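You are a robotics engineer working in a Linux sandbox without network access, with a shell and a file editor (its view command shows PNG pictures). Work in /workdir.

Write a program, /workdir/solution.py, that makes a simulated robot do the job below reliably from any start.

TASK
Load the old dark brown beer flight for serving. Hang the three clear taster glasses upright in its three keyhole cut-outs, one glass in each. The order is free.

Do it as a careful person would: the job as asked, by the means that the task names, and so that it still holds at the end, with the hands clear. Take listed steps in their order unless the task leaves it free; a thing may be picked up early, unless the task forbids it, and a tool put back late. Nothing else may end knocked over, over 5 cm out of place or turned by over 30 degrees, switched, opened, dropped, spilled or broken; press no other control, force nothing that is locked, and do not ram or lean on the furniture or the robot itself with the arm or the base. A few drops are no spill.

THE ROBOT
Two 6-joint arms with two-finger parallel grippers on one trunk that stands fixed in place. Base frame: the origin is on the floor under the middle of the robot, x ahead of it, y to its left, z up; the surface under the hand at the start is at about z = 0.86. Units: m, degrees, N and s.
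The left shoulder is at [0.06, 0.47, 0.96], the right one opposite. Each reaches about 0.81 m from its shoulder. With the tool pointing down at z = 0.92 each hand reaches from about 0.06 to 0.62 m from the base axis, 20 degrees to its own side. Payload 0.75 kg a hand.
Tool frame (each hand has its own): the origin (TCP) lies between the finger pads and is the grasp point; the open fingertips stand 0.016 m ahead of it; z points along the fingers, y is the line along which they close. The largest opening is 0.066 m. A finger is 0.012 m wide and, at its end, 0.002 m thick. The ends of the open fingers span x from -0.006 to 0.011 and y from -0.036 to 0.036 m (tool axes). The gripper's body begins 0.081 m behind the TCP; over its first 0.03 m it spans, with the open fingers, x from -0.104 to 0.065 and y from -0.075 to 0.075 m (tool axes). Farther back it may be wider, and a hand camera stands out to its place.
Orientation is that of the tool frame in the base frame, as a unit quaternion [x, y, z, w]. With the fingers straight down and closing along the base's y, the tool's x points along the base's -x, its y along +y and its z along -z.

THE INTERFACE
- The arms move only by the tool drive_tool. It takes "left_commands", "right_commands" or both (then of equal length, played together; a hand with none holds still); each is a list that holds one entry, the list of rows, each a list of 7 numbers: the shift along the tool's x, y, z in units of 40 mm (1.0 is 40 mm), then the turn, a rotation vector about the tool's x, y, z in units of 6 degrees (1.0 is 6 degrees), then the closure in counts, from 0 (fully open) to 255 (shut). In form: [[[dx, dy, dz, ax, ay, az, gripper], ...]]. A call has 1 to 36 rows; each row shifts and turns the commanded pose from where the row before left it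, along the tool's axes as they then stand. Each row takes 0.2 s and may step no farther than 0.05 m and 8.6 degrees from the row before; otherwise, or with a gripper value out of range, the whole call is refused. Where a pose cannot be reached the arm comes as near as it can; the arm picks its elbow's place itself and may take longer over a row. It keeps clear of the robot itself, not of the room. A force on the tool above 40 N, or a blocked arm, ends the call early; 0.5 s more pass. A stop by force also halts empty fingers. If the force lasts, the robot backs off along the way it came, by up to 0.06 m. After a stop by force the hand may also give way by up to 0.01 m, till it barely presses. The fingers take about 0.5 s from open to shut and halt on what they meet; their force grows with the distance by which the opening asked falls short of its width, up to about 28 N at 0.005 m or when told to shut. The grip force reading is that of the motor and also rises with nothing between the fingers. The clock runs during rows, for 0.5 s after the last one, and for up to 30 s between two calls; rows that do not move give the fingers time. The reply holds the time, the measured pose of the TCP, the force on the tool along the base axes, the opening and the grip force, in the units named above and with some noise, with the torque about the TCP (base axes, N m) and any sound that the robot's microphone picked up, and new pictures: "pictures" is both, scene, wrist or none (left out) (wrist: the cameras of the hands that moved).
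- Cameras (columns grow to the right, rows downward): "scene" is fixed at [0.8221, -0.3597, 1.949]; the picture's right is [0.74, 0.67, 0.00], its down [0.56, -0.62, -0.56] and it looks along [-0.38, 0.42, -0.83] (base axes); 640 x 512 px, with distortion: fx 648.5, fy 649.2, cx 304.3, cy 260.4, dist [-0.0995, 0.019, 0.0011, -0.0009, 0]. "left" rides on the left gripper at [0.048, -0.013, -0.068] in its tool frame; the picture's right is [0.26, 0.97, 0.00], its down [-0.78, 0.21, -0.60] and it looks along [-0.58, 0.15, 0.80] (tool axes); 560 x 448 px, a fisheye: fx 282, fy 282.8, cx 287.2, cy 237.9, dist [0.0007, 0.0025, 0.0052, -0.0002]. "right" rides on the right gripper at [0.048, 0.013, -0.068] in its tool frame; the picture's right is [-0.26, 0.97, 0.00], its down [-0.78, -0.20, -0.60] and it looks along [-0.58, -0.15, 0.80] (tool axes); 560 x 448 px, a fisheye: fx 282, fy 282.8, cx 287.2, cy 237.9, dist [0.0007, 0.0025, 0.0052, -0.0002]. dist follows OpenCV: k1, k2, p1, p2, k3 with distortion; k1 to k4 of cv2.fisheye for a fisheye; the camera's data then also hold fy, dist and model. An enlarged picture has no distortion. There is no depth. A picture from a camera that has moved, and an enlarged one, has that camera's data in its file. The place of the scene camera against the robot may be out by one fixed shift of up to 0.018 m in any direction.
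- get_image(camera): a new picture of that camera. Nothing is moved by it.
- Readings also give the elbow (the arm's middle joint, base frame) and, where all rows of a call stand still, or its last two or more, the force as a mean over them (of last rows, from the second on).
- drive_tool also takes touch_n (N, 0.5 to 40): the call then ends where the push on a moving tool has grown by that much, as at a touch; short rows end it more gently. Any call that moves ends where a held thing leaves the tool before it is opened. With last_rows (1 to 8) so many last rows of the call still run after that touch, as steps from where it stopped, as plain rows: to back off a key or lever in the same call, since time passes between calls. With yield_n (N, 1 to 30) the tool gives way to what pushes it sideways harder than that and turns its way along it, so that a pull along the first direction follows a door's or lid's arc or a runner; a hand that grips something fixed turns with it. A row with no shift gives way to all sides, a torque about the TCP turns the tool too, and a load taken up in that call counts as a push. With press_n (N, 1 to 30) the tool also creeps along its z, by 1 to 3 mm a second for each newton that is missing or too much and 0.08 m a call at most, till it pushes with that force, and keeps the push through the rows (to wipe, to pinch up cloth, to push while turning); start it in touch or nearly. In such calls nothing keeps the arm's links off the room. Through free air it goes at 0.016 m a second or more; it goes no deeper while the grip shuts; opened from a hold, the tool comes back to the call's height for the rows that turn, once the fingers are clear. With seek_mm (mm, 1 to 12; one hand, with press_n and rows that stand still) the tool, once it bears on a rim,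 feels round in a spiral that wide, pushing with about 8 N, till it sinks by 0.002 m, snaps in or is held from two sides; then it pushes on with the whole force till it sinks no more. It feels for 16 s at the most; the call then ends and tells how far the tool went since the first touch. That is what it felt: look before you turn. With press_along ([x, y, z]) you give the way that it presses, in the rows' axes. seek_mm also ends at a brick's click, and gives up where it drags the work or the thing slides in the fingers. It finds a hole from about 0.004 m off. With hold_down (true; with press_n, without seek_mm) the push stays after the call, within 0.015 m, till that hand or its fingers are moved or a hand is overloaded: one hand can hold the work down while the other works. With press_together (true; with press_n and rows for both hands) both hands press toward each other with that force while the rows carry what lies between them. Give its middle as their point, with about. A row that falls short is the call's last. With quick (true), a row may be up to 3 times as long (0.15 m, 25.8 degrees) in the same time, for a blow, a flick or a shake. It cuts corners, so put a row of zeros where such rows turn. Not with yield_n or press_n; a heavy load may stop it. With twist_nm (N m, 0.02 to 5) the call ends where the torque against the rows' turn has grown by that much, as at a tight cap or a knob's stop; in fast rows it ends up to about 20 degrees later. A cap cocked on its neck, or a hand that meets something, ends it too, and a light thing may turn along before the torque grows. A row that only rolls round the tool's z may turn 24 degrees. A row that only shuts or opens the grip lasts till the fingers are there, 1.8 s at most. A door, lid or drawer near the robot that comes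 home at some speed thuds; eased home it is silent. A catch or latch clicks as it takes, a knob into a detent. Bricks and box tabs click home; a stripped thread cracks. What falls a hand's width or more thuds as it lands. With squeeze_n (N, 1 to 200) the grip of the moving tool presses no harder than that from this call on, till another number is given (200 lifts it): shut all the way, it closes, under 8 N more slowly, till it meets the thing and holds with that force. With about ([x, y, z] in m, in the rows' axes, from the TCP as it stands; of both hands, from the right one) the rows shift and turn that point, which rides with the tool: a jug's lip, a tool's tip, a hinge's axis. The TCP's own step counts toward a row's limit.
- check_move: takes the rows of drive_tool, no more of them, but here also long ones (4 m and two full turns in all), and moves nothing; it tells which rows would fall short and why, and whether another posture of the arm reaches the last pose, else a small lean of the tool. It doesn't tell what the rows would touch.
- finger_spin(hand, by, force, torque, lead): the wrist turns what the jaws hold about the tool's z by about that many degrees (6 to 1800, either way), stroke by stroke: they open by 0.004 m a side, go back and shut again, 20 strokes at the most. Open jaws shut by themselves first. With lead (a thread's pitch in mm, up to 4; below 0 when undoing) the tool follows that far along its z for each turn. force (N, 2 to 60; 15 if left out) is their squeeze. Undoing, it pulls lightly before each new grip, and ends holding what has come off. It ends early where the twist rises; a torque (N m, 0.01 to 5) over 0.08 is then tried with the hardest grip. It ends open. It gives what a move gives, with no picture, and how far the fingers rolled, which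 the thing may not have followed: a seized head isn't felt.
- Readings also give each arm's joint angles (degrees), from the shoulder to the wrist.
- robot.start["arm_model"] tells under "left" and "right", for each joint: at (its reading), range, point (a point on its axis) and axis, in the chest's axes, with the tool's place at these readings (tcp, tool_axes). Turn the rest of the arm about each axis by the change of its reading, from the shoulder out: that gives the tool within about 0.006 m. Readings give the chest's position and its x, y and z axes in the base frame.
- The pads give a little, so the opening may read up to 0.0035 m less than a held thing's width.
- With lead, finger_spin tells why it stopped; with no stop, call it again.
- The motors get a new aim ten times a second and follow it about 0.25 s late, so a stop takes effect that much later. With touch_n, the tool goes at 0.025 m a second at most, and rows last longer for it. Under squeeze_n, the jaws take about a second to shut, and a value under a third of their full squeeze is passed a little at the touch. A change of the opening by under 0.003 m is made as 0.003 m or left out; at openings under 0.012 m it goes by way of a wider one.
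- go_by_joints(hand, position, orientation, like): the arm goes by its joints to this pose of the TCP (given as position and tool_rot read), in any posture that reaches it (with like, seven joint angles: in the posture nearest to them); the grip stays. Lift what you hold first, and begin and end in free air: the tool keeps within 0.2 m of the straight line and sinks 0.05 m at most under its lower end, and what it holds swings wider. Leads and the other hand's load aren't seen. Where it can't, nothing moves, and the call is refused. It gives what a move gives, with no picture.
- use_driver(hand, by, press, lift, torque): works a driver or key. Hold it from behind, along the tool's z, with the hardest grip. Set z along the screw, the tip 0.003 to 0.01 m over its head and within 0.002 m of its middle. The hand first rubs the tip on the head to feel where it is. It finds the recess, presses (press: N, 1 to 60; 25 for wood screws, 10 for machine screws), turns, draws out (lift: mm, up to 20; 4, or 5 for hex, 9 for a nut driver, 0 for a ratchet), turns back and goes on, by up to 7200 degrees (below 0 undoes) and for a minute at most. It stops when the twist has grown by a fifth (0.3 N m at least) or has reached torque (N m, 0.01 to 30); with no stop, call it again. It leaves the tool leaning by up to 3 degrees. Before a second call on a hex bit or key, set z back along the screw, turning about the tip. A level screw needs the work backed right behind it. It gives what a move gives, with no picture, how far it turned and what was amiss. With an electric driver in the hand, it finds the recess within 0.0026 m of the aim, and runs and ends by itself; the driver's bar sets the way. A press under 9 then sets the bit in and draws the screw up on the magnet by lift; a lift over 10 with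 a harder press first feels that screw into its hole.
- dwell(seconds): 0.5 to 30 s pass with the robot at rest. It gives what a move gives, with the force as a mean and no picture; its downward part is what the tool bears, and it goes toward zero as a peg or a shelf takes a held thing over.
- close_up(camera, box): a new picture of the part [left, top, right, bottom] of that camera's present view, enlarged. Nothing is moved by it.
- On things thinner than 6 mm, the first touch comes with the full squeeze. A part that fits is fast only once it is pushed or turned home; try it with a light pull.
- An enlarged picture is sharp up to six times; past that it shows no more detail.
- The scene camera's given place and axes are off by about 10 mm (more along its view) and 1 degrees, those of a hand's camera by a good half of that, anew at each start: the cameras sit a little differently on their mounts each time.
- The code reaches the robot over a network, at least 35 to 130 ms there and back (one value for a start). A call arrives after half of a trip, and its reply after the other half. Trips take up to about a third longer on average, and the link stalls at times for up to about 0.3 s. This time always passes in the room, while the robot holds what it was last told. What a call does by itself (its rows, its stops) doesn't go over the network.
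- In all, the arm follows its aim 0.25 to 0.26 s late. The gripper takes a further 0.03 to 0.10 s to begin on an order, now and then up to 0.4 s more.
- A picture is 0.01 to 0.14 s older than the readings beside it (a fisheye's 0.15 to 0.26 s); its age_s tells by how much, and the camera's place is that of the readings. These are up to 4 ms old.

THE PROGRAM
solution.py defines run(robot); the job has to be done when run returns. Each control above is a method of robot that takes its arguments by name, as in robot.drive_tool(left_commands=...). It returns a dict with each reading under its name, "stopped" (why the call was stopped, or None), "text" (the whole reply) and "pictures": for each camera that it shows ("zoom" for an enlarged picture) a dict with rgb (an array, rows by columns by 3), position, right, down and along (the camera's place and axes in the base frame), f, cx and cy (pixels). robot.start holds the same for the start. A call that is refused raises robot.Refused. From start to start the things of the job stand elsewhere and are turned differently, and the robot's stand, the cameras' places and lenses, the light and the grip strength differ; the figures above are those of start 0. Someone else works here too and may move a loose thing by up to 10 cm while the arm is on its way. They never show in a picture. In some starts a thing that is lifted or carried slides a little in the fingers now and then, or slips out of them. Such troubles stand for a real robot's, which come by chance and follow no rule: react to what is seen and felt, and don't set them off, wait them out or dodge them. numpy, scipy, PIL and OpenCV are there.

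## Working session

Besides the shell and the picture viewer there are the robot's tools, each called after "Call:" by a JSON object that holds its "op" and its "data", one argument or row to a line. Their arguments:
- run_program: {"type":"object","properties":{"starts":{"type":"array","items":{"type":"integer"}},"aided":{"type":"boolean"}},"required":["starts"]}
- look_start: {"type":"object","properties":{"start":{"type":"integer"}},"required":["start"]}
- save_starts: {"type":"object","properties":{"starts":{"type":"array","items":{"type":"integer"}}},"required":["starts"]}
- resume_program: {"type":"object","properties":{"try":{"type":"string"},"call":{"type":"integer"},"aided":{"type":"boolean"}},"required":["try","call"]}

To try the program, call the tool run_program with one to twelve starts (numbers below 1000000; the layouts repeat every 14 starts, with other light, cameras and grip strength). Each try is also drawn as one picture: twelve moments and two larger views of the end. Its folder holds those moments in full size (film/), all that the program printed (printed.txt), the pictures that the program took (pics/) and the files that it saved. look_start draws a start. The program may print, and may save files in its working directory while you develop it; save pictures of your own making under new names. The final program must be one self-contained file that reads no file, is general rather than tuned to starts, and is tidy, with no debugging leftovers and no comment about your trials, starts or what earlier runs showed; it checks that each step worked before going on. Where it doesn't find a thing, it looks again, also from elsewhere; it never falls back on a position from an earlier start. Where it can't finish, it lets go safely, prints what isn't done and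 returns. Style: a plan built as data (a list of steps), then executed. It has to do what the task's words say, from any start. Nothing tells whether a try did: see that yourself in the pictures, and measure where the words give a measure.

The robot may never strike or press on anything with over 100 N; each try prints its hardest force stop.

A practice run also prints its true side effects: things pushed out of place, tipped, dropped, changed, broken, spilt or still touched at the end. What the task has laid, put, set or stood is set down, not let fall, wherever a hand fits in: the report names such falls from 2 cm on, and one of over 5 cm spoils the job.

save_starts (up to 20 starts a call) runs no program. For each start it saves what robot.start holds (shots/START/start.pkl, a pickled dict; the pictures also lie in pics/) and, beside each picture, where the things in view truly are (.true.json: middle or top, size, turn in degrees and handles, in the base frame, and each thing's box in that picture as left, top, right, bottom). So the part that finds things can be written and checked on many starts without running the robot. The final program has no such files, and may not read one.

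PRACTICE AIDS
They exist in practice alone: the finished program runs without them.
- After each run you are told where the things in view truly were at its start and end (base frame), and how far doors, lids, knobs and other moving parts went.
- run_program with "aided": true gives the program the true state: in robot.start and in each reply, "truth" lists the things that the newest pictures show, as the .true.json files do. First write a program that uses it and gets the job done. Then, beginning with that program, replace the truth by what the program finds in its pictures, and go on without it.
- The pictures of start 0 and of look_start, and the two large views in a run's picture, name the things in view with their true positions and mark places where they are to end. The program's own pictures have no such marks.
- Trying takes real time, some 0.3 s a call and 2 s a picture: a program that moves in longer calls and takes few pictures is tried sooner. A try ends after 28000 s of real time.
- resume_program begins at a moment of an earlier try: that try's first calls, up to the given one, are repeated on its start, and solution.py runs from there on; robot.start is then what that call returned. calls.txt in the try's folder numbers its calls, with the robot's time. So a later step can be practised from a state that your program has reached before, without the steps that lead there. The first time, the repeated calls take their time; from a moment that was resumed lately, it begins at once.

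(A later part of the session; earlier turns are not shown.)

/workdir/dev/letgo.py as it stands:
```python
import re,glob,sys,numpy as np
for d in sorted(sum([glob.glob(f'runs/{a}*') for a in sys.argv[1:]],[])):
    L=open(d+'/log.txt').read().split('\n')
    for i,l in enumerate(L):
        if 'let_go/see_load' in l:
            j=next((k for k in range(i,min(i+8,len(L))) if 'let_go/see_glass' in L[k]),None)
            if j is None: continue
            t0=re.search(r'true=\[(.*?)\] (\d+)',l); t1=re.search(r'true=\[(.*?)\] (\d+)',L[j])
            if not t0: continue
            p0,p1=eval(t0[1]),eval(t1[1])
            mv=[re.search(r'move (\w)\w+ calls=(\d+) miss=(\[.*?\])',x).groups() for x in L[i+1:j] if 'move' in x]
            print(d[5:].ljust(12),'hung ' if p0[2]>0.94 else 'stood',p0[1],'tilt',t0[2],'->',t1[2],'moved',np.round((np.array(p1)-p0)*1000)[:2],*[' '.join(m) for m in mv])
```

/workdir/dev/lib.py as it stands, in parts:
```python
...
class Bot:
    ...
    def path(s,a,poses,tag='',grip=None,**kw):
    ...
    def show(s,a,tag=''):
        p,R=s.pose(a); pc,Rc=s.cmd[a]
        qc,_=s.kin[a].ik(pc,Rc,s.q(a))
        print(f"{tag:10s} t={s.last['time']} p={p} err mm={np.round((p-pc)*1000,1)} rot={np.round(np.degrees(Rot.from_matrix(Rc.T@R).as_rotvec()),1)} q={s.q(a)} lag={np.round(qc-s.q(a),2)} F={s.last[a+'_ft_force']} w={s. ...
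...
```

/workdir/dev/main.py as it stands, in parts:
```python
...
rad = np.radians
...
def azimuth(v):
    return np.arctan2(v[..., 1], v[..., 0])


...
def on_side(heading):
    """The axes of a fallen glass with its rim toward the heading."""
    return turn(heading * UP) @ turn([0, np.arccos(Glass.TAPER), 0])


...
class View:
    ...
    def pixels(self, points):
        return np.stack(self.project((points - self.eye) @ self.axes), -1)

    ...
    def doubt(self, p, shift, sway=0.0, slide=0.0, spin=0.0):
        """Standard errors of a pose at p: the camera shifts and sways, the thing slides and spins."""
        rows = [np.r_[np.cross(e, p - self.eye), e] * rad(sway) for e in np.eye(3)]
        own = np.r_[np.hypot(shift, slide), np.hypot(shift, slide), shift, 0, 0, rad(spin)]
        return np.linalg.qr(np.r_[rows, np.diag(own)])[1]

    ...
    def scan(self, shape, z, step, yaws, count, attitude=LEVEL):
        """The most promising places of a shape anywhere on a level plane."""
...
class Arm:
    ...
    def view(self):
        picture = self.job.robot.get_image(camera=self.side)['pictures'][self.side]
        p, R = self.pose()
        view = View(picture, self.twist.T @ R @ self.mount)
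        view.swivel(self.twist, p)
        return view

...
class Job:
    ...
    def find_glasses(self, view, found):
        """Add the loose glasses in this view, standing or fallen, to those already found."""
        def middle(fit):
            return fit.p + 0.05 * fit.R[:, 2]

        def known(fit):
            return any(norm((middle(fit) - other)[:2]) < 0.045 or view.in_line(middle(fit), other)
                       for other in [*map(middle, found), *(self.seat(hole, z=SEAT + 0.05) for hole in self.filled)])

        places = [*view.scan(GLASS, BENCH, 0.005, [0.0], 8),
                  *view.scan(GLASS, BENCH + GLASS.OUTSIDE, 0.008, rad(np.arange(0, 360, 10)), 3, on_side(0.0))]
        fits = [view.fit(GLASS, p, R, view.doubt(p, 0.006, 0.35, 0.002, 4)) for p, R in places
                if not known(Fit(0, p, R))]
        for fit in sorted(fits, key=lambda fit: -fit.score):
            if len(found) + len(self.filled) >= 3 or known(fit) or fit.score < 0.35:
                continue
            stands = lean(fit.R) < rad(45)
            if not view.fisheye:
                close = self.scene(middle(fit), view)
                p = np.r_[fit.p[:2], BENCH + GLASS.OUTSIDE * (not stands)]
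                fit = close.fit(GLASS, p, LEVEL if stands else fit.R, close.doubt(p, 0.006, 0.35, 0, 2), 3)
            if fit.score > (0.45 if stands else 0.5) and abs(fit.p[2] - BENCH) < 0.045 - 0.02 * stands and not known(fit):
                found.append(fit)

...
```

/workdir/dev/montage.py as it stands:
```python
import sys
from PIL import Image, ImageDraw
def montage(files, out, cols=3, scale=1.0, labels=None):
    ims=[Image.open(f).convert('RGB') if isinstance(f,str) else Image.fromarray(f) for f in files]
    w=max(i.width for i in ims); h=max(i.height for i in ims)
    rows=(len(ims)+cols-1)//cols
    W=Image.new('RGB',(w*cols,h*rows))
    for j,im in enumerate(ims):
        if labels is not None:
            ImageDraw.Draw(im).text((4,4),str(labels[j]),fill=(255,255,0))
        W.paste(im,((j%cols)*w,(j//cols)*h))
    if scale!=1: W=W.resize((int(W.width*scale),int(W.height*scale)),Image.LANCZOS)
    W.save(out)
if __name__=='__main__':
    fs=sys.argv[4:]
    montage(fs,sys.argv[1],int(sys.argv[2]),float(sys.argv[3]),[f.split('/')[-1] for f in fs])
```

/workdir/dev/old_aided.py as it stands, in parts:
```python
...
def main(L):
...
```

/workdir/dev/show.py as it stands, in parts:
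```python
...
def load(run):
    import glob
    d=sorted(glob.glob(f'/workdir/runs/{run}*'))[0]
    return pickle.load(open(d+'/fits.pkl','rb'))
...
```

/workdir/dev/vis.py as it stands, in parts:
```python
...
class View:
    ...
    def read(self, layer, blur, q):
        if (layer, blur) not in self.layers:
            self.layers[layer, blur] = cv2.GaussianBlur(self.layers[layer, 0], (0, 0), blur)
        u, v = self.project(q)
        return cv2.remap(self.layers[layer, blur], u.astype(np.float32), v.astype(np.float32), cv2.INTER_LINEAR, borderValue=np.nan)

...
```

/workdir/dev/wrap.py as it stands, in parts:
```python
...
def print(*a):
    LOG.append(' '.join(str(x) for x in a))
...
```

```bash
cd /workdir; echo ==40; awk '/STEP pick_up/{f=1} f{print} /#74 Looking/{exit}' runs/026_start40/log.txt | cut -c1-190; python dev/letgo.py 026 | tail -30; python dev/tilts.py 026 2>&1 | tail
```

```text
==40
STEP pick_up right #35
  #38 t=134.8 pick_up/see_glass rGlass s=0.50 d=[ 0.4  5.7 -5. ] tilt=[ 28.2 -49.7] E=[-0.8  4.  -6.7] true=[0.339, 0.0, 0.887] 83
     move right calls=1 miss=[ 1.5  0.  -0.5] w=0.066 J=[12.5, 73.3, 112.2] F=[-12.2, -16.4, -3.8]
  #40 t=138.0 pick_up/see_glass rGlass s=0.48 d=[-0.1 -2.7  2.4] tilt=[ 28.2 -49.7] E=[-0.8  1.2 -4.9] true=[0.339, 0.0, 0.887] 83
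     move right calls=3 miss=[ 0.7  0.6 -1.5] w=0.066 J=[11.4, 77.6, 113.5] F=[-13.2, -19.4, -2.1]
  #44 t=143.2 pick_up/see_glass rGlass s=0.50 d=[1.3 0.5 7.2] tilt=[ 27.7 -50.1] E=[0.  1.4 0.9] true=[0.339, 0.0, 0.887] 83
     move right calls=1 miss=[-0.4  0.1  0.7] w=0.066 J=[11.6, 75.6, 113.2] F=[12.9, 19.1, -0.1]
  #46 t=145.1 pick_up/see_glass rGlass s=0.50 d=[-0.8 -0.3 -2.2] tilt=[ 27.8 -49.9] E=[-0.7  1.2  0. ] true=[0.339, 0.0, 0.887] 83
     move right calls=1 miss=[-0.   0.8 -1.3] w=0.066 J=[12.0, 70.0, 111.5] F=[2.5, 4.6, 5.5]
  #48 t=148.3 grip/see_glass rGlass s=0.56 d=[0.1 0.3 0.1] tilt=[ 27.7 -49.9] E=[-0.7  1.5  0.7] true=[0.339, 0.0, 0.887] 83
  #50 t=151.1 grip/see_load rGlass s=0.60 d=[ 0.  -0.8  0.3] tilt=[ 27.9 -49.8] E=[-0.4  0.9  0.8] true=[0.339, 0.0, 0.887] 83 w=[0.066, 0.0537]
  #53 t=160.8 pick_up/see_load rGlass s=0.58 d=[ 0.9 -0.  -0.1] tilt=[44.4  8.3] E=[0.9 0.9 0.6] true=[0.323, -0.426, 1.096] 50 w=[0.066, 0.0537]
STEP stand right #53
  #55 t=167.8 stand/see_load rGlass s=0.48 d=[1.1 1.5 0.1] tilt=[-0.4 -1.3] E=[1.6 1.2 1.5] true=[0.351, 0.108, 1.059] 2 w=[0.066, 0.0537]
  #57 t=171.5 stand/see_load rGlass s=0.46 d=[-0.1 -0.6  1. ] tilt=[0.8 0.2] E=[1.8 0.9 2.6] true=[0.347, 0.108, 0.969] 1 w=[0.066, 0.0537]
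  #59 t=174.0 stand/see_load rGlass s=0.45 d=[-0.2 -0.4 -0.3] tilt=[0.5 0.2] E=[1.2 1.3 2.9] true=[0.347, 0.107, 0.934] 1 w=[0.066, 0.0537]
     move right calls=1 miss=[-0.8  0.4 -1.4] w=0.0537 J=[-127.7, 24.8, 136.9] F=[-0.3, -2.5, 5.0]
     move right calls=1 miss=[-0.6  1.1 -1.1] w=0.0537 J=[-130.2, 25.9, 139.6] F=[2.2, 4.6, 4.1]
     move right calls=1 miss=[-0.2  1.3  2.9] w=0.0537 J=[-131.7, 26.6, 141.1] F=[1.0, 4.2, 6.1]
     move right calls=1 miss=[0.3 2.  9.7] w=0.0537 J=[-133.5, 27.4, 142.6] F=[0.6, 1.6, 10.1]
     move right calls=1 miss=[-0.4  1.   2.7] w=0.0537 J=[-131.9, 26.3, 141.2] F=[5.8, 15.2, -9.7]
  #66 t=183.5 let_go/see_load rGlass s=0.42 d=[ 0.1 -0.3 -0.4] tilt=[0.1 0.4] E=[1.9 1.6 1.7] true=[0.347, 0.108, 0.913] 0 w=[0.066, 0.0657]
     move right calls=6 miss=[0.4 1.2 1.1] w=0.0657 J=[-133.3, 27.0, 143.2] F=[0.2, 3.1, 4.6]
     move right calls=1 miss=[0.1 2.4 2.6] w=0.0657 J=[-134.7, 30.6, 146.2] F=[5.7, 16.7, -6.8]
  #74 t=195.3 let_go/see_glass rGlass s=0.39 d=[16.  19.6  8.4] tilt=[ 1.5 -0.8] E=[19.2 20.2 10.2] true=[0.347, 0.108, 0.913] 0
#74 Looking again, because the glass is not where it was.
026_start34  stood 0.103 tilt 0 -> 0 moved [0. 0.] l 2 [-0.1 -0.6  0.2] l 3 [ 0.2 -0.8  0.3] l 1 [ 0.4  0.9 -1.7]
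026_start34  hung  -0.041 tilt 1 -> 1 moved [0. 0.] r 3 [ 0.2 -0.1  1.4] r 6 [ 0.1 -1.   2.8] r 1 [-1.6  1.   3.7]
026_start34  hung  0.049 tilt 1 -> 3 moved [ 1. -1.] l 3 [-0.6  0.2  0.4] l 2 [-0.1 -0.4 -0.5] l 1 [ 1.  -0.4  6.5]
026_start34  hung  0.139 tilt 2 -> 11 moved [-1.  0.] l 3 [-0.1  0.4  1.7] l 1 [ 1.3 -0.6  0.4] l 1 [1.8 2.1 3. ]
026_start34  hung  0.14 tilt 3 -> 2 moved [0. 0.] l 6 [-0.7 -0.3  0.2] l 1 [-0.6 -0.   1.5] l 1 [ 0.5 -0.7  3. ]
026_start35  stood 0.12 tilt 0 -> 0 moved [0. 0.] r 3 [-0.2 -0.8  0.9] r 1 [0.5 0.2 0.6] r 1 [ 0.9 -0.7  1.2]
026_start35  stood 0.295 tilt 0 -> 0 moved [0. 0.] l 3 [-1.  -0.1 -0.4] l 1 [ 0.8 -0.8  1.8]
026_start35  hung  0.19 tilt 1 -> 1 moved [0. 0.] l 5 [ 0.1  0.1 -0.8] l 2 [0.2 0.5 0.3] l 1 [1.7 0.4 3.2]
026_start35  hung  0.1 tilt 1 -> 1 moved [0. 0.] l 5 [ 0.3 -0.8  2.2] l 1 [0.3 0.1 4.7]
026_start35  stood -0.181 tilt 0 -> 0 moved [0. 0.] r 5 [0.2 0.3 1.6] r 6 [ 0.6 -0.1  3. ] r 1 [-1.  -1.4  1.6]
026_start35  hung  0.01 tilt 0 -> 0 moved [0. 0.] l 2 [0.4 1.  0.2] l 1 [-0.5  0.6 -1.2]
026_start36  hung  0.1 tilt 1 -> 0 moved [0. 0.] l 1 [-0.6 -0.2  1.1] l 2 [-0.8 -0.6 -0.2] l 1 [-0.7 -0.6  0.6]
026_start36  hung  0.19 tilt 0 -> 3 moved [1. 0.] l 3 [0.4 0.9 2. ] l 1 [-1.7 -2.2  3.3]
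026_start36  stood -0.004 tilt 0 -> 0 moved [0. 0.] l 6 [ 0.4 -1.2  2.1] l 1 [ 1.1 -2.1  1.2]
026_start36  hung  0.01 tilt 1 -> 1 moved [0. 0.] r 2 [-0.8  0.3  1.7] r 1 [-1.1  1.9  2.9]
026_start37  hung  0.06 tilt 0 -> 1 moved [0. 0.] l 4 [-0.1  0.4  0.4] l 1 [0.2 0.9 4.8]
026_start37  hung  0.15 tilt 1 -> 1 moved [0. 0.] l 3 [-0.1  0.9 -0.8] l 1 [0.9 1.6 3.5]
026_start37  hung  0.24 tilt 1 -> 1 moved [0. 0.] l 3 [-0.6  0.3  0.2] l 6 [ 0.1 -0.3  3.5] l 1 [-0.4  1.8  3.1]
026_start40  stood 0.108 tilt 0 -> 0 moved [0. 0.] r 6 [0.4 1.2 1.1] r 1 [0.1 2.4 2.6]
026_start40  stood 0.108 tilt 0 -> 0 moved [0. 0.] r 6 [0.3 0.3 1.8] r 3 [0.3 0.7 2.6] r 1 [0.8 1.4 3.8]
026_start40  hung  0.05 tilt 1 -> 1 moved [0. 0.] l 3 [-0.4 -0.5 -1.2] l 2 [-1.2 -0.1  1.5] l 1 [0.5 0.9 3.9]
026_start40  hung  0.14 tilt 2 -> 8 moved [1. 0.] l 1 [0.5 0.2 2.3] l 1 [1.1 0.5 1.8]
026_start40  hung  -0.04 tilt 1 -> 1 moved [0. 0.] r 2 [-0.2  0.5  2.1] r 1 [-0.5  0.9  3.8]
026_start40  hung  0.14 tilt 2 -> 2 moved [0. 0.] l 4 [-0.3  0.7  0.7] l 4 [-0.3  0.6  2.3] l 1 [-0.6 -0.4  4. ]
026_start41  hung  0.1 tilt 1 -> 1 moved [0. 0.] l 2 [0.3 0.4 0.1] l 2 [-0.1  0.1  1.3] l 1 [-0.4 -2.   0.5]
026_start41  hung  0.19 tilt 0 -> 0 moved [0. 0.] l 6 [-0.5 -0.7  1.7] l 1 [-0.8 -0.9  1.1] l 1 [-1.7 -0.2  0.8]
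026_start41  hung  0.009 tilt 5 -> 5 moved [0. 0.] r 2 [-0.5  0.4 -1.1] r 1 [-0.9  0.8  1.8] r 1 [0.4 0.2 1.1]
026_start34 -1 lower/_load:1~1(0.61) lower/_load:1~0(0.59) let_go/_load:1~2(0.60) let_go/glass:1~3(0.47)
026_start34 0 lower/_load:1~1(0.53) lower/_load:0~0(0.52) let_go/_load:1~1(0.44) let_go/glass:3~1(0.36)
026_start34 1 lower/_load:2~1(0.48) let_go/_load:2~0(0.48) let_go/glass:11~8(0.46) #294:10 #298:11 lower/_load:2~1(0.49) lower/_load:3~0(0.52) let_go/_load:3~1(0.50) let_go/glass:2~4(0.41)
026_start35 -1 lower/_load:0~1(0.61) let_go/_load:0~0(0.54) let_go/glass:0~3(0.47)
026_start36 1 lower/_load:0~1(0.54) let_go/_load:0~1(0.57) let_go/glass:3~2(0.46)
026_start40 1 lower/_load:1~1(0.66) let_go/_load:2~1(0.66) let_go/glass:8~8(0.59) #255:7 #279:5 lower/_load:3~1(0.64) let_go/_load:2~1(0.65) let_go/glass:2~2(0.57)
026_start41 -1 lower/_load:6~6(0.47) let_go/_load:5~6(0.45) let_go/glass:5~7(0.43)
20 0.2868687045232226 1.4323075563970995
```

```bash
cd /workdir; cat > dev/t36.py <<'E'
import sys,pickle; sys.path.insert(0,'dev')
import numpy as np, cv2, main as M, show
from montage import montage
np.set_printoptions(precision=3,suppress=True)
F=show.load('026_start36'); ims=[]
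for n in (32,201):
    f=[f for f in F if f['n']==n][0]; v=show.view(f)
    c=np.array([0.434,-0.037,0.887]); uv=v.pixels(c).astype(int); print(n,uv,[t for t in f['truth'] if 'glass' in t['name'] and t['tilt']>50])
    im=v.picture['rgb'].copy(); ims.append(im)
    ims.append(cv2.resize(im[uv[1]-51:uv[1]+51,uv[0]-64:uv[0]+64],(640,512),interpolation=cv2.INTER_CUBIC))
    for p,R in v.scan(M.GLASS, M.BENCH + M.GLASS.OUTSIDE, 0.008, M.rad(np.arange(0, 360, 10)), 10, M.on_side(0.0)):
        fit=v.fit(M.GLASS,p,R,v.doubt(p, 0.006, 0.35, 0.002, 4)); print('  ',p+0.05*R[:,2],round(np.degrees(M.azimuth(R[:,2]))),round(fit.score,2))
montage(ims[:2],'/tmp/m.png',2,1.0,['32','zoom'])
E
python dev/t36.py
```

```text
32 [376 430] [{'name': 'taster glass', 'centre': [0.434, -0.037, 0.887], 'size': [0.067, 0.065, 0.105], 'yaw': 122.0, 'tilt': 83, 'foot_top_z': [0.835, 0.939]}]
   [0.348 0.122 0.887] 90 0.59
   [0.373 0.233 0.887] 80 0.52
   [0.635 0.293 0.887] -120 0.38
   [0.644 0.194 0.887] -130 0.41
   [0.638 0.088 0.887] -140 0.37
   [ 0.436 -0.034  0.887] 50 0.54
   [0.796 0.126 0.887] 50 0.38
   [0.699 0.447 0.887] -170 0.3
   [ 0.427 -0.051  0.887] -120 0.28
   [0.371 0.229 0.887] -120 0.4
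201 [376 430] [{'name': 'taster glass', 'centre': [0.434, -0.037, 0.887], 'size': [0.067, 0.065, 0.105], 'yaw': 122.0, 'tilt': 83, 'foot_top_z': [0.835, 0.939]}]
   [0.669 0.251 0.887] 60 0.47
   [0.651 0.293 0.887] -120 0.42
   [0.7   0.402 0.887] -130 0.45
   [ 0.434 -0.032  0.887] 40 0.48
   [0.659 0.197 0.887] -120 0.41
   [0.638 0.096 0.887] -140 0.32
   [0.676 0.406 0.887] -90 0.36
   [ 0.42  -0.046  0.887] -130 0.28
   [0.796 0.126 0.887] 50 0.33
   [0.702 0.28  0.887] -140 0.39
```

View /tmp/m.png

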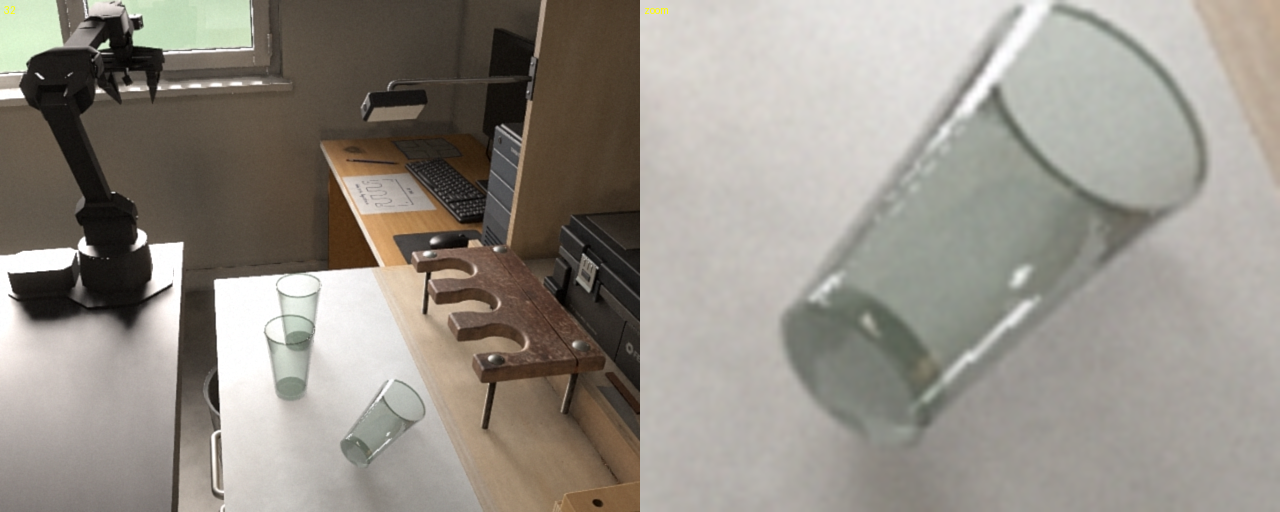

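```bash
cd /workdir; python - <<'E'
s=open('dev/main.py').read()
s=s.replace("rad(np.arange(0, 360, 10)), 3, on_side(0.0))]","rad(np.arange(0, 360, 10)), 8, on_side(0.0))]")
s=s.replace("if fit.score > (0.45 if stands else 0.5) and abs","if fit.score > 0.46 and abs")
open('dev/main.py','w').write(s)
E
diff dev/main.py dev/main_v8.py; cat solution.py; ls dev/KNOCK
```

```text
477c477
<         """The poses that lead down to a fallen glass, all facing it: from high up and drawn back to astride it."""
---
>         """The poses that lead down to a fallen glass, from high up and drawn toward the shoulder to astride it."""
480c480
<         drawn = np.outer([1, 0.4, 0, 0, 0], step.draw * ring(self.bearing(step.place)))
---
>         drawn = np.outer([1, 0.5, 0, 0, 0], step.draw * ring(self.bearing(step.place)))
482c482
<         return [(step.place + off - by, turn(between(off, off - by)) @ axes @ R) for off, by in zip(p @ axes.T, drawn)]
---
>         return [(point, axes @ R) for point in step.place + p @ axes.T - drawn]
604c604
<                 + (step.draw / 0.045) ** 2 + 10 * sum(abs(failed.roll - step.roll) < rad(9) for failed in failures))
---
>                 + (step.draw / 0.06) ** 2 + 10 * sum(abs(failed.roll - step.roll) < rad(9) for failed in failures))
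609c609
<         for arm, pitch, roll, draw in itertools.product(self.job.arms, (20, 30, 40), range(-24, 25, 6), range(0, 13, 3)):
---
>         for arm, pitch, roll, draw in itertools.product(self.job.arms, (20, 30, 40), range(-24, 25, 6), range(0, 17, 4)):
725c725
<                   *view.scan(GLASS, BENCH + GLASS.OUTSIDE, 0.008, rad(np.arange(0, 360, 10)), 8, on_side(0.0))]
---
>                   *view.scan(GLASS, BENCH + GLASS.OUTSIDE, 0.008, rad(np.arange(0, 360, 10)), 3, on_side(0.0))]
736c736
<             if fit.score > 0.46 and abs(fit.p[2] - BENCH) < 0.045 - 0.02 * stands and not known(fit):
---
>             if fit.score > (0.45 if stands else 0.5) and abs(fit.p[2] - BENCH) < 0.045 - 0.02 * stands and not known(fit):
import sys; sys.path.insert(0,'/workdir/dev')
from wrap import runls: cannot access 'dev/KNOCK': No such file or directory
```

Call:
{"op": "run_program", "data": {
  "starts": [38,39,42,43,44,45,46,47,49,50,51,53],
  "aided": true
}}

```text
start 38: the program ran to its end; ended at 501 s after 221 calls; force stops 0; side effects: none; picture: runs/027_start38/film.png
truly, at the start (base frame, m): taster glass middle [0.353, 0.19, 0.913], turned 137.0 degrees; old beer flight first keyhole top [0.552, 0.19, 0.906], turned -90.0 degrees; taster glass middle [0.42, -0.011, 0.913], turned -17.0 degrees; taster glass middle [0.491, -0.174, 0.913], turned -162.0 degrees; old beer flight third keyhole top [0.551, 0.01, 0.906], turned -90.0 degrees; grimy carriage bolt middle [0.527, 0.234, 0.917], turned -90.0 degrees; small-headed carriage bolt middle [0.525, -0.033, 0.917], turned -90.0 degrees; old beer flight middle [0.583, 0.1, 0.959], turned -90.0 degrees; grimy carriage bolt middle [0.643, 0.233, 0.917], turned -90.0 degrees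; grimy carriage bolt middle [0.641, -0.025, 0.917], turned -90.0 degrees; top tool drawer middle [0.402, 0.069, 0.713], slid to 0.0 (shut 0.0, open 0.36); first toolbox latch middle [0.756, 0.162, 0.958], turned to -0.0 degrees (shut 0.0, open 80.0)
truly, at the end (base frame, m): taster glass middle [0.552, 0.19, 0.963], turned 13.0 degrees; old beer flight first keyhole top [0.552, 0.19, 0.906], turned -90.0 degrees; taster glass middle [0.551, 0.1, 0.96], turned 155.0 degrees; old beer flight second keyhole top [0.552, 0.1, 0.906], turned -90.0 degrees; taster glass middle [0.551, 0.01, 0.963], turned -139.0 degrees; old beer flight third keyhole top [0.551, 0.01, 0.906], turned -90.0 degrees
truly, parts that move: top tool drawer slides from 0 (shut) to 360 (open) mm: 0 at the start, 0 to 0 on the way, 0 at the end; first toolbox latch turns from 0 (shut) to 80 (open) degrees: -0 at the start, -0 to -0 on the way, -0 at the end; top supply drawer slides from 0 (shut) to 360 (open) mm: 0 at the start, 0 to 0 on the way, 0 at the end; work light button slides from 0 (shut) to 2 (open) mm: -0 at the start, -0 to -0 on the way, -0 at the end; second toolbox latch turns from 0 (shut) to 80 (open) degrees: -0 at the start, -0 to -0 on the way, -0 at the end; toolbox handle turns from 0 (shut) to 90 (open) degrees: -0 at the start, -0 to -0 on the way, -0 at the end; toolbox lid turns from 0 (shut) to 100 (open) degrees: -0 at the start, -0 to -0 on the way, -0 at the end
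#221 Done: a glass hangs in each of the three keyholes.

start 39: the program ran to its end; ended at 578 s after 249 calls; force stops 0; side effects: none; picture: runs/027_start39/film.png
truly, at the start (base frame, m): taster glass middle [0.536, 0.385, 0.913], turned 97.0 degrees; old beer flight first keyhole top [0.602, 0.24, 0.906], turned -90.0 degrees; taster glass middle [0.354, 0.069, 0.913], turned 129.0 degrees; taster glass middle [0.588, -0.054, 0.913], turned -102.0 degrees; old beer flight third keyhole top [0.601, 0.06, 0.906], turned -90.0 degrees; grimy carriage bolt middle [0.577, 0.285, 0.917], turned -90.0 degrees; small-headed carriage bolt middle [0.575, 0.017, 0.917], turned -90.0 degrees; old beer flight middle [0.633, 0.15, 0.959], turned -90.0 degrees; grimy carriage bolt middle [0.693, 0.283, 0.917], turned -90.0 degrees; grimy carriage bolt middle [0.691, 0.025, 0.917], turned -90.0 degrees; top tool drawer middle [0.452, 0.119, 0.713], slid to 0.0 (shut 0.0, open 0.36)
truly, at the end (base frame, m): taster glass middle [0.601, 0.24, 0.959], turned 105.0 degrees; old beer flight first keyhole top [0.602, 0.24, 0.906], turned -90.0 degrees; taster glass middle [0.601, 0.149, 0.96], turned 153.0 degrees; old beer flight second keyhole top [0.601, 0.149, 0.906], turned -90.0 degrees; taster glass middle [0.601, 0.06, 0.963], turned -87.0 degrees; old beer flight third keyhole top [0.601, 0.06, 0.906], turned -90.0 degrees
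truly, parts that move: top tool drawer slides from 0 (shut) to 360 (open) mm: 0 at the start, 0 to 0 on the way, 0 at the end; top supply drawer slides from 0 (shut) to 360 (open) mm: 0 at the start, 0 to 0 on the way, 0 at the end; first toolbox latch turns from 0 (shut) to 80 (open) degrees: -0 at the start, -0 to -0 on the way, -0 at the end; work light button slides from 0 (shut) to 2 (open) mm: -0 at the start, -0 to -0 on the way, -0 at the end; computer power button slides from 0 (shut) to 2 (open) mm: -0 at the start, -0 to -0 on the way, -0 at the end; second toolbox latch turns from 0 (shut) to 80 (open) degrees: -0 at the start, -0 to -0 on the way, -0 at the end; toolbox handle turns from 0 (shut) to 90 (open) degrees: -0 at the start, -0 to -0 on the way, -0 at the end; toolbox lid turns from 0 (shut) to 100 (open) degrees: -0 at the start, -0 to -0 on the way, -0 at the end
#33 Looking again, because the glass is not where it was.
#249 Done: a glass hangs in each of the three keyholes.

start 42: the program ran to its end; ended at 452 s after 204 calls; force stops 0; side effects: none; picture: runs/027_start42/film.png
truly, at the start (base frame, m): taster glass middle [0.443, 0.336, 0.913], turned 38.0 degrees; old beer flight first keyhole top [0.602, 0.19, 0.906], turned -90.0 degrees; taster glass middle [0.394, 0.067, 0.913], turned 132.0 degrees; old beer flight second keyhole top [0.602, 0.1, 0.906], turned -90.0 degrees; taster glass middle [0.457, -0.13, 0.913], turned -159.0 degrees; old beer flight third keyhole top [0.601, 0.01, 0.906], turned -90.0 degrees; grimy carriage bolt middle [0.577, 0.235, 0.917], turned -90.0 degrees; small-headed carriage bolt middle [0.575, -0.033, 0.917], turned -90.0 degrees; old beer flight middle [0.633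, 0.1, 0.959], turned -90.0 degrees; grimy carriage bolt middle [0.693, 0.233, 0.917], turned -90.0 degrees; top tool drawer middle [0.452, 0.069, 0.713], slid to 0.0 (shut 0.0, open 0.36)
truly, at the end (base frame, m): taster glass middle [0.599, 0.19, 0.965], turned -122.0 degrees; old beer flight first keyhole top [0.602, 0.19, 0.906], turned -90.0 degrees; taster glass middle [0.601, 0.1, 0.96], turned 28.0 degrees; old beer flight second keyhole top [0.601, 0.1, 0.906], turned -90.0 degrees; taster glass middle [0.601, 0.01, 0.962], turned 149.0 degrees; old beer flight third keyhole top [0.601, 0.01, 0.906], turned -90.0 degrees
truly, parts that move: top tool drawer slides from 0 (shut) to 360 (open) mm: 0 at the start, 0 to 0 on the way, 0 at the end; top supply drawer slides from 0 (shut) to 360 (open) mm: 0 at the start, 0 to 0 on the way, 0 at the end; first toolbox latch turns from 0 (shut) to 80 (open) degrees: -0 at the start, -0 to -0 on the way, -0 at the end; middle tool drawer slides from 0 (shut) to 360 (open) mm: 0 at the start, 0 to 0 on the way, 0 at the end; second toolbox latch turns from 0 (shut) to 80 (open) degrees: -0 at the start, -0 to -0 on the way, -0 at the end; toolbox handle turns from 0 (shut) to 90 (open) degrees: -0 at the start, -0 to -0 on the way, -0 at the end; toolbox lid turns from 0 (shut) to 100 (open) degrees: -0 at the start, -0 to -0 on the way, -0 at the end; work light button slides from 0 (shut) to 2 (open) mm: -0 at the start, -0 to -0 on the way, -0 at the end
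#204 Done: a glass hangs in each of the three keyholes.

start 43: the program ran to its end; ended at 446 s after 207 calls; force stops 0; side effects: none; picture: runs/027_start43/film.png
truly, at the start (base frame, m): taster glass middle [0.35, 0.194, 0.913], turned -177.0 degrees; old beer flight first keyhole top [0.552, 0.24, 0.906], turned -90.0 degrees; taster glass middle [0.414, -0.008, 0.913], turned 177.0 degrees; old beer flight second keyhole top [0.552, 0.15, 0.906], turned -90.0 degrees; taster glass middle [0.406, -0.144, 0.913], turned -101.0 degrees; old beer flight third keyhole top [0.551, 0.06, 0.906], turned -90.0 degrees; grimy carriage bolt middle [0.527, 0.285, 0.917], turned -90.0 degrees; old beer flight middle [0.583, 0.15, 0.959], turned -90.0 degrees; small-headed carriage bolt middle [0.525, 0.017, 0.917], turned -90.0 degrees; grimy carriage bolt middle [0.643, 0.283, 0.917], turned -90.0 degrees; grimy carriage bolt middle [0.641, 0.025, 0.917], turned -90.0 degrees; first toolbox latch middle [0.756, 0.212, 0.958], turned to -0.0 degrees (shut 0.0, open 80.0); oak flight board middle [0.58, -0.35, 0.975], turned -90.0 degrees
truly, at the end (base frame, m): taster glass middle [0.552, 0.24, 0.963], turned -64.0 degrees; old beer flight first keyhole top [0.552, 0.24, 0.906], turned -90.0 degrees; taster glass middle [0.552, 0.15, 0.962], turned -162.0 degrees; old beer flight second keyhole top [0.552, 0.15, 0.906], turned -90.0 degrees; taster glass middle [0.55, 0.06, 0.962], turned -161.0 degrees; old beer flight third keyhole top [0.551, 0.06, 0.906], turned -90.0 degrees; work light button middle [0.46, 0.468, 1.153], slid to -0.0 (shut 0.0, open 0.002)
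truly, parts that move: first toolbox latch turns from 0 (shut) to 80 (open) degrees: -0 at the start, -0 to -0 on the way, -0 at the end; work light button slides from 0 (shut) to 2 (open) mm: -0 at the start, -0 to -0 on the way, -0 at the end; top tool drawer slides from 0 (shut) to 360 (open) mm: 0 at the start, 0 to 0 on the way, 0 at the end; second toolbox latch turns from 0 (shut) to 80 (open) degrees: -0 at the start, -0 to -0 on the way, -0 at the end; toolbox handle turns from 0 (shut) to 90 (open) degrees: -0 at the start, -0 to -0 on the way, -0 at the end; toolbox lid turns from 0 (shut) to 100 (open) degrees: -0 at the start, -0 to -0 on the way, -0 at the end; top supply drawer slides from 0 (shut) to 360 (open) mm: 0 at the start, 0 to 0 on the way, 0 at the end
#207 Done: a glass hangs in each of the three keyholes.

start 44: the program ran to its end; ended at 537 s after 209 calls; force stops 0; side effects: none; picture: runs/027_start44/film.png
truly, at the start (base frame, m): taster glass middle [0.418, 0.3, 0.913], turned 177.0 degrees; old beer flight first keyhole top [0.552, 0.14, 0.906], turned -90.0 degrees; taster glass middle [0.284, 0.005, 0.913], turned 82.0 degrees; old beer flight second keyhole top [0.552, 0.05, 0.906], turned -90.0 degrees; taster glass middle [0.403, -0.218, 0.913], turned -111.0 degrees; old beer flight third keyhole top [0.551, -0.04, 0.906], turned -90.0 degrees; small-headed carriage bolt middle [0.525, -0.083, 0.917], turned -90.0 degrees; grimy carriage bolt middle [0.527, 0.185, 0.917], turned -90.0 degrees; old beer flight middle [0.583, 0.05, 0.959], turned -90.0 degrees; grimy carriage bolt middle [0.641, -0.075, 0.917], turned -90.0 degrees; top tool drawer middle [0.402, 0.019, 0.713], slid to 0.0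 (shut 0.0, open 0.36); grimy carriage bolt middle [0.643, 0.183, 0.917], turned -90.0 degrees
truly, at the end (base frame, m): taster glass middle [0.552, 0.14, 0.963], turned 172.0 degrees; old beer flight first keyhole top [0.552, 0.14, 0.906], turned -90.0 degrees; taster glass middle [0.552, 0.049, 0.963], turned 112.0 degrees; old beer flight second keyhole top [0.552, 0.049, 0.906], turned -90.0 degrees; taster glass middle [0.551, -0.04, 0.965], turned -113.0 degrees; old beer flight third keyhole top [0.552, -0.041, 0.906], turned -90.0 degrees
truly, parts that move: top tool drawer slides from 0 (shut) to 360 (open) mm: 0 at the start, 0 to 0 on the way, 0 at the end; top supply drawer slides from 0 (shut) to 360 (open) mm: 0 at the start, 0 to 0 on the way, 0 at the end; first toolbox latch turns from 0 (shut) to 80 (open) degrees: -0 at the start, -0 to -0 on the way, -0 at the end; second toolbox latch turns from 0 (shut) to 80 (open) degrees: -0 at the start, -0 to -0 on the way, -0 at the end; toolbox handle turns from 0 (shut) to 90 (open) degrees: -0 at the start, -0 to -0 on the way, -0 at the end; toolbox lid turns from 0 (shut) to 100 (open) degrees: -0 at the start, -0 to -0 on the way, -0 at the end; work light button slides from 0 (shut) to 2 (open) mm: -0 at the start, -0 to -0 on the way, -0 at the end; computer power button slides from 0 (shut) to 2 (open) mm: -0 at the start, -0 to -0 on the way, -0 at the end
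#26 Looking again, because the glass is not where it was.
#209 Done: a glass hangs in each of the three keyholes.

start 45: the program ran to its end; ended at 514 s after 226 calls; force stops 0; side effects: none; picture: runs/027_start45/film.png
truly, at the start (base frame, m): taster glass middle [0.447, 0.275, 0.913], turned -80.0 degrees; old beer flight first keyhole top [0.602, 0.19, 0.906], turned -90.0 degrees; taster glass middle [0.346, -0.038, 0.913], turned -55.0 degrees; old beer flight second keyhole top [0.602, 0.1, 0.906], turned -90.0 degrees; taster glass middle [0.424, -0.195, 0.913], turned -130.0 degrees; old beer flight third keyhole top [0.601, 0.01, 0.906], turned -90.0 degrees; grimy carriage bolt middle [0.577, 0.234, 0.917], turned -90.0 degrees; small-headed carriage bolt middle [0.575, -0.033, 0.917], turned -90.0 degrees; old beer flight middle [0.633, 0.1, 0.959], turned -90.0 degrees; top tool drawer middle [0.452, 0.069, 0.713], slid to 0.0 (shut 0.0, open 0.36); grimy carriage bolt middle [0.693, 0.233, 0.917], turned -90.0 degrees; grimy carriage bolt middle [0.691, -0.025, 0.917], turned -90.0 degrees
truly, at the end (base frame, m): taster glass middle [0.601, 0.19, 0.96], turned -28.0 degrees; old beer flight first keyhole top [0.602, 0.19, 0.906], turned -90.0 degrees; taster glass middle [0.602, 0.1, 0.963], turned -85.0 degrees; old beer flight second keyhole top [0.602, 0.1, 0.906], turned -90.0 degrees; taster glass middle [0.601, 0.01, 0.96], turned -131.0 degrees; old beer flight third keyhole top [0.601, 0.01, 0.906], turned -90.0 degrees
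truly, parts that move: top tool drawer slides from 0 (shut) to 360 (open) mm: 0 at the start, 0 to 0 on the way, 0 at the end; top supply drawer slides from 0 (shut) to 360 (open) mm: 0 at the start, 0 to 0 on the way, 0 at the end; first toolbox latch turns from 0 (shut) to 80 (open) degrees: -0 at the start, -0 to -0 on the way, -0 at the end; work light button slides from 0 (shut) to 2 (open) mm: -0 at the start, -0 to -0 on the way, -0 at the end; second toolbox latch turns from 0 (shut) to 80 (open) degrees: -0 at the start, -0 to -0 on the way, -0 at the end; toolbox handle turns from 0 (shut) to 90 (open) degrees: -0 at the start, -0 to -0 on the way, -0 at the end; toolbox lid turns from 0 (shut) to 100 (open) degrees: -0 at the start, -0 to -0 on the way, -0 at the end
#226 Done: a glass hangs in each of the three keyholes.

start 46: the program ran to its end; ended at 581 s after 245 calls; force stops 0; side effects: none; picture: runs/027_start46/film.png
truly, at the start (base frame, m): taster glass middle [0.482, 0.034, 0.913], turned -177.0 degrees; old beer flight first keyhole top [0.652, 0.14, 0.906], turned -90.0 degrees; taster glass middle [0.424, -0.151, 0.913], turned -141.0 degrees; old beer flight second keyhole top [0.652, 0.05, 0.906], turned -90.0 degrees; taster glass middle [0.673, -0.205, 0.913], turned -58.0 degrees; old beer flight third keyhole top [0.651, -0.04, 0.906], turned -90.0 degrees; small-headed carriage bolt middle [0.625, -0.083, 0.917], turned -90.0 degrees; work light button middle [0.56, 0.368, 1.153], slid to -0.0 (shut 0.0, open 0.002); grimy carriage bolt middle [0.627, 0.185, 0.917], turned -90.0 degrees; old beer flight middle [0.683, 0.05, 0.959], turned -90.0 degrees; top tool drawer middle [0.502, 0.019, 0.713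], slid to 0.0 (shut 0.0, open 0.36)
truly, at the end (base frame, m): taster glass middle [0.651, 0.137, 0.96], turned -75.0 degrees; old beer flight first keyhole top [0.652, 0.137, 0.906], turned -90.0 degrees; taster glass middle [0.652, 0.047, 0.962], turned -108.0 degrees; old beer flight second keyhole top [0.652, 0.047, 0.906], turned -90.0 degrees; taster glass middle [0.652, -0.043, 0.963], turned -34.0 degrees; old beer flight third keyhole top [0.652, -0.043, 0.906], turned -90.0 degrees
truly, parts that move: work light button slides from 0 (shut) to 2 (open) mm: -0 at the start, -0 to -0 on the way, -0 at the end; top tool drawer slides from 0 (shut) to 360 (open) mm: 0 at the start, 0 to 0 on the way, 0 at the end; first toolbox latch turns from 0 (shut) to 80 (open) degrees: -0 at the start, -0 to -0 on the way, -0 at the end; second toolbox latch turns from 0 (shut) to 80 (open) degrees: -0 at the start, -0 to -0 on the way, -0 at the end; middle tool drawer slides from 0 (shut) to 360 (open) mm: 0 at the start, 0 to 0 on the way, 0 at the end; toolbox handle turns from 0 (shut) to 90 (open) degrees: -0 at the start, -0 to -0 on the way, -0 at the end; toolbox lid turns from 0 (shut) to 100 (open) degrees: -0 at the start, -0 to -0 on the way, -0 at the end
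#28 Looking again, because the glass is not where it was.
#245 Done: a glass hangs in each of the three keyholes.

start 47: the program did not end by itself; ended at 382 s after 176 calls; force stops 0; side effects: glass is still touched; picture: runs/027_start47/film.png
truly, at the start (base frame, m): taster glass middle [0.508, 0.336, 0.913], turned -26.0 degrees; old beer flight first keyhole top [0.602, 0.19, 0.906], turned -90.0 degrees; taster glass middle [0.415, 0.034, 0.913], turned 57.0 degrees; old beer flight second keyhole top [0.602, 0.1, 0.906], turned -90.0 degrees; taster glass middle [0.416, -0.205, 0.913], turned 69.0 degrees; old beer flight third keyhole top [0.601, 0.01, 0.906], turned -90.0 degrees; small-headed carriage bolt middle [0.575, -0.033, 0.917], turned -90.0 degrees; old beer flight middle [0.633, 0.1, 0.959], turned -90.0 degrees; top tool drawer middle [0.452, 0.069, 0.713], slid to 0.0 (shut 0.0, open 0.36); grimy carriage bolt middle [0.691, -0.025, 0.917], turned -90.0 degrees
truly, at the end (base frame, m): taster glass middle [0.601, 0.19, 0.963], turned -37.0 degrees; old beer flight first keyhole top [0.602, 0.19, 0.906], turned -90.0 degrees; taster glass middle [0.601, 0.1, 0.963], turned 70.0 degrees; old beer flight second keyhole top [0.602, 0.1, 0.906], turned -90.0 degrees; taster glass middle [0.374, -0.256, 1.056], turned 43.0 degrees; old beer flight third keyhole top [0.601, 0.01, 0.906], turned -90.0 degrees; oak flight board middle [0.63, -0.4, 0.975], turned -90.0 degrees; small-headed carriage bolt middle [0.575, -0.033, 0.917], turned -90.0 degrees; assembly cradle middle [0.63, -0.4, 0.912], turned -90.0 degrees; grimy carriage bolt middle [0.691, -0.025, 0.917], turned -90.0 degrees
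truly, parts that move: top tool drawer slides from 0 (shut) to 360 (open) mm: 0 at the start, 0 to 0 on the way, 0 at the end; top supply drawer slides from 0 (shut) to 360 (open) mm: 0 at the start, 0 to 0 on the way, 0 at the end; first toolbox latch turns from 0 (shut) to 80 (open) degrees: -0 at the start, -0 to -0 on the way, -0 at the end; second toolbox latch turns from 0 (shut) to 80 (open) degrees: -0 at the start, -0 to -0 on the way, -0 at the end; toolbox handle turns from 0 (shut) to 90 (open) degrees: -0 at the start, -0 to -0 on the way, -0 at the end; work light button slides from 0 (shut) to 2 (open) mm: -0 at the start, -0 to -0 on the way, -0 at the end
#28 Looking again, because the glass is not where it was.

start 49: the program ran to its end; ended at 593 s after 253 calls; force stops 0; side effects: none; picture: runs/027_start49/film.png
truly, at the start (base frame, m): taster glass middle [0.44, 0.32, 0.913], turned 103.0 degrees; old beer flight first keyhole top [0.602, 0.19, 0.906], turned -90.0 degrees; taster glass middle [0.405, -0.122, 0.913], turned -68.0 degrees; old beer flight second keyhole top [0.602, 0.1, 0.906], turned -90.0 degrees; taster glass middle [0.526, -0.172, 0.913], turned -44.0 degrees; old beer flight third keyhole top [0.601, 0.01, 0.906], turned -90.0 degrees; small-headed carriage bolt middle [0.575, -0.033, 0.917], turned -90.0 degrees; grimy carriage bolt middle [0.577, 0.234, 0.917], turned -90.0 degrees; work light button middle [0.51, 0.418, 1.153], slid to -0.0 (shut 0.0, open 0.002); old beer flight middle [0.633, 0.1, 0.959], turned -90.0 degrees; top tool drawer middle [0.452, 0.069, 0.713], slid to 0.0 (shut 0.0, open 0.36); grimy carriage bolt middle [0.691, -0.025, 0.917], turned -90.0 degrees
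truly, at the end (base frame, m): taster glass middle [0.602, 0.191, 0.963], turned -35.0 degrees; old beer flight first keyhole top [0.603, 0.191, 0.906], turned -90.0 degrees; taster glass middle [0.602, 0.1, 0.962], turned 96.0 degrees; old beer flight second keyhole top [0.602, 0.1, 0.906], turned -90.0 degrees; taster glass middle [0.602, 0.01, 0.963], turned -35.0 degrees; old beer flight third keyhole top [0.602, 0.01, 0.906], turned -90.0 degrees
truly, parts that move: work light button slides from 0 (shut) to 2 (open) mm: -0 at the start, -0 to -0 on the way, -0 at the end; top tool drawer slides from 0 (shut) to 360 (open) mm: 0 at the start, 0 to 0 on the way, 0 at the end; top supply drawer slides from 0 (shut) to 360 (open) mm: 0 at the start, 0 to 0 on the way, 0 at the end; first toolbox latch turns from 0 (shut) to 80 (open) degrees: -0 at the start, -0 to -0 on the way, -0 at the end; second toolbox latch turns from 0 (shut) to 80 (open) degrees: -0 at the start, -0 to -0 on the way, -0 at the end; toolbox handle turns from 0 (shut) to 90 (open) degrees: -0 at the start, -0 to -0 on the way, -0 at the end
STEP take right #218
#253 Done: a glass hangs in each of the three keyholes.

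start 50: the program ran to its end; ended at 513 s after 222 calls; force stops 0; side effects: none; picture: runs/027_start50/film.png
truly, at the start (base frame, m): taster glass middle [0.364, 0.184, 0.913], turned -37.0 degrees; old beer flight first keyhole top [0.602, 0.19, 0.906], turned -90.0 degrees; taster glass middle [0.338, 0.076, 0.913], turned 121.0 degrees; old beer flight second keyhole top [0.602, 0.1, 0.906], turned -90.0 degrees; taster glass middle [0.382, -0.083, 0.913], turned 75.0 degrees; old beer flight third keyhole top [0.601, 0.01, 0.906], turned -90.0 degrees; grimy carriage bolt middle [0.577, 0.234, 0.917], turned -90.0 degrees; small-headed carriage bolt middle [0.575, -0.033, 0.917], turned -90.0 degrees; old beer flight middle [0.633, 0.1, 0.959], turned -90.0 degrees; grimy carriage bolt middle [0.693, 0.233, 0.917], turned -90.0 degrees; top tool drawer middle [0.452, 0.069, 0.713], slid to 0.0 (shut 0.0, open 0.36)
truly, at the end (base frame, m): taster glass middle [0.6, 0.19, 0.96], turned 105.0 degrees; old beer flight first keyhole top [0.601, 0.191, 0.906], turned -90.0 degrees; taster glass middle [0.6, 0.1, 0.964], turned 141.0 degrees; old beer flight second keyhole top [0.6, 0.1, 0.906], turned -90.0 degrees; taster glass middle [0.599, 0.011, 0.96], turned -27.0 degrees; old beer flight third keyhole top [0.6, 0.01, 0.906], turned -90.0 degrees
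truly, parts that move: top tool drawer slides from 0 (shut) to 360 (open) mm: 0 at the start, 0 to 0 on the way, 0 at the end; top supply drawer slides from 0 (shut) to 360 (open) mm: 0 at the start, 0 to 0 on the way, 0 at the end; work light button slides from 0 (shut) to 2 (open) mm: -0 at the start, -0 to -0 on the way, -0 at the end; first toolbox latch turns from 0 (shut) to 80 (open) degrees: -0 at the start, -0 to -0 on the way, -0 at the end; second toolbox latch turns from 0 (shut) to 80 (open) degrees: -0 at the start, -0 to -0 on the way, -0 at the end; toolbox handle turns from 0 (shut) to 90 (open) degrees: -0 at the start, -0 to -0 on the way, -0 at the end; toolbox lid turns from 0 (shut) to 100 (open) degrees: -0 at the start, -0 to -0 on the way, -0 at the end
#222 Done: a glass hangs in each of the three keyholes.

start 51: the program ran to its end; ended at 566 s after 257 calls; force stops 0; side effects: none; picture: runs/027_start51/film.png
truly, at the start (base frame, m): taster glass middle [0.421, 0.355, 0.913], turned -115.0 degrees; old beer flight first keyhole top [0.602, 0.24, 0.906], turned -90.0 degrees; taster glass middle [0.393, 0.137, 0.913], turned -82.0 degrees; old beer flight second keyhole top [0.602, 0.15, 0.906], turned -90.0 degrees; taster glass middle [0.484, -0.03, 0.913], turned 0.0 degrees; old beer flight third keyhole top [0.601, 0.06, 0.906], turned -90.0 degrees; small-headed carriage bolt middle [0.575, 0.017, 0.917], turned -90.0 degrees; grimy carriage bolt middle [0.577, 0.284, 0.917], turned -90.0 degrees; old beer flight middle [0.633, 0.15, 0.959], turned -90.0 degrees; grimy carriage bolt middle [0.691, 0.025, 0.917], turned -90.0 degrees; top tool drawer middle [0.452, 0.119, 0.713], slid to 0.0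 (shut 0.0, open 0.36)
truly, at the end (base frame, m): taster glass middle [0.6, 0.24, 0.963], turned -115.0 degrees; old beer flight first keyhole top [0.602, 0.24, 0.906], turned -90.0 degrees; taster glass middle [0.601, 0.15, 0.961], turned 5.0 degrees; old beer flight second keyhole top [0.601, 0.15, 0.906], turned -90.0 degrees; taster glass middle [0.6, 0.06, 0.963], turned -63.0 degrees; old beer flight third keyhole top [0.6, 0.06, 0.906], turned -90.0 degrees
truly, parts that move: top tool drawer slides from 0 (shut) to 360 (open) mm: 0 at the start, 0 to 0 on the way, 0 at the end; top supply drawer slides from 0 (shut) to 360 (open) mm: 0 at the start, 0 to 0 on the way, 0 at the end; second toolbox latch turns from 0 (shut) to 80 (open) degrees: -0 at the start, -0 to -0 on the way, -0 at the end; middle tool drawer slides from 0 (shut) to 360 (open) mm: 0 at the start, 0 to 0 on the way, 0 at the end; first toolbox latch turns from 0 (shut) to 80 (open) degrees: -0 at the start, -0 to -0 on the way, -0 at the end; toolbox handle turns from 0 (shut) to 90 (open) degrees: -0 at the start, -0 to -0 on the way, -0 at the end; toolbox lid turns from 0 (shut) to 100 (open) degrees: -0 at the start, -0 to -0 on the way, -0 at the end; work light button slides from 0 (shut) to 2 (open) mm: -0 at the start, -0 to -0 on the way, -0 at the end
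#105 Looking again, because the glass has slid in the fingers.
#257 Done: a glass hangs in each of the three keyholes.

start 53: the program ran to its end; ended at 590 s after 263 calls; force stops 0; side effects: none; picture: runs/027_start53/film.png
truly, at the start (base frame, m): taster glass middle [0.536, 0.385, 0.913], turned 97.0 degrees; old beer flight first keyhole top [0.602, 0.24, 0.906], turned -90.0 degrees; taster glass middle [0.354, 0.069, 0.913], turned 129.0 degrees; old beer flight second keyhole top [0.602, 0.15, 0.906], turned -90.0 degrees; taster glass middle [0.588, -0.054, 0.913], turned -102.0 degrees; old beer flight third keyhole top [0.601, 0.06, 0.906], turned -90.0 degrees; small-headed carriage bolt middle [0.575, 0.017, 0.917], turned -90.0 degrees; grimy carriage bolt middle [0.577, 0.284, 0.917], turned -90.0 degrees; old beer flight middle [0.633, 0.15, 0.959], turned -90.0 degrees; grimy carriage bolt middle [0.691, 0.025, 0.917], turned -90.0 degrees
truly, at the end (base frame, m): taster glass middle [0.604, 0.243, 0.96], turned -21.0 degrees; old beer flight first keyhole top [0.604, 0.242, 0.906], turned -89.0 degrees; taster glass middle [0.604, 0.152, 0.96], turned 80.0 degrees; old beer flight second keyhole top [0.605, 0.152, 0.906], turned -89.0 degrees; taster glass middle [0.604, 0.062, 0.96], turned 155.0 degrees; old beer flight third keyhole top [0.605, 0.062, 0.906], turned -89.0 degrees
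truly, parts that move: top tool drawer slides from 0 (shut) to 360 (open) mm: 0 at the start, 0 to 0 on the way, 0 at the end; top supply drawer slides from 0 (shut) to 360 (open) mm: 0 at the start, 0 to 0 on the way, 0 at the end; second toolbox latch turns from 0 (shut) to 80 (open) degrees: -0 at the start, -0 to -0 on the way, -0 at the end; first toolbox latch turns from 0 (shut) to 80 (open) degrees: -0 at the start, -0 to -0 on the way, -0 at the end; toolbox handle turns from 0 (shut) to 90 (open) degrees: -0 at the start, -0 to -0 on the way, -0 at the end; toolbox lid turns from 0 (shut) to 100 (open) degrees: -0 at the start, -0 to -0 on the way, -0 at the end; work light button slides from 0 (shut) to 2 (open) mm: -0 at the start, -0 to -0 on the way, -0 at the end; computer power button slides from 0 (shut) to 2 (open) mm: -0 at the start, -0 to -0 on the way, -0 at the end
#263 Done: a glass hangs in each of the three keyholes.
```

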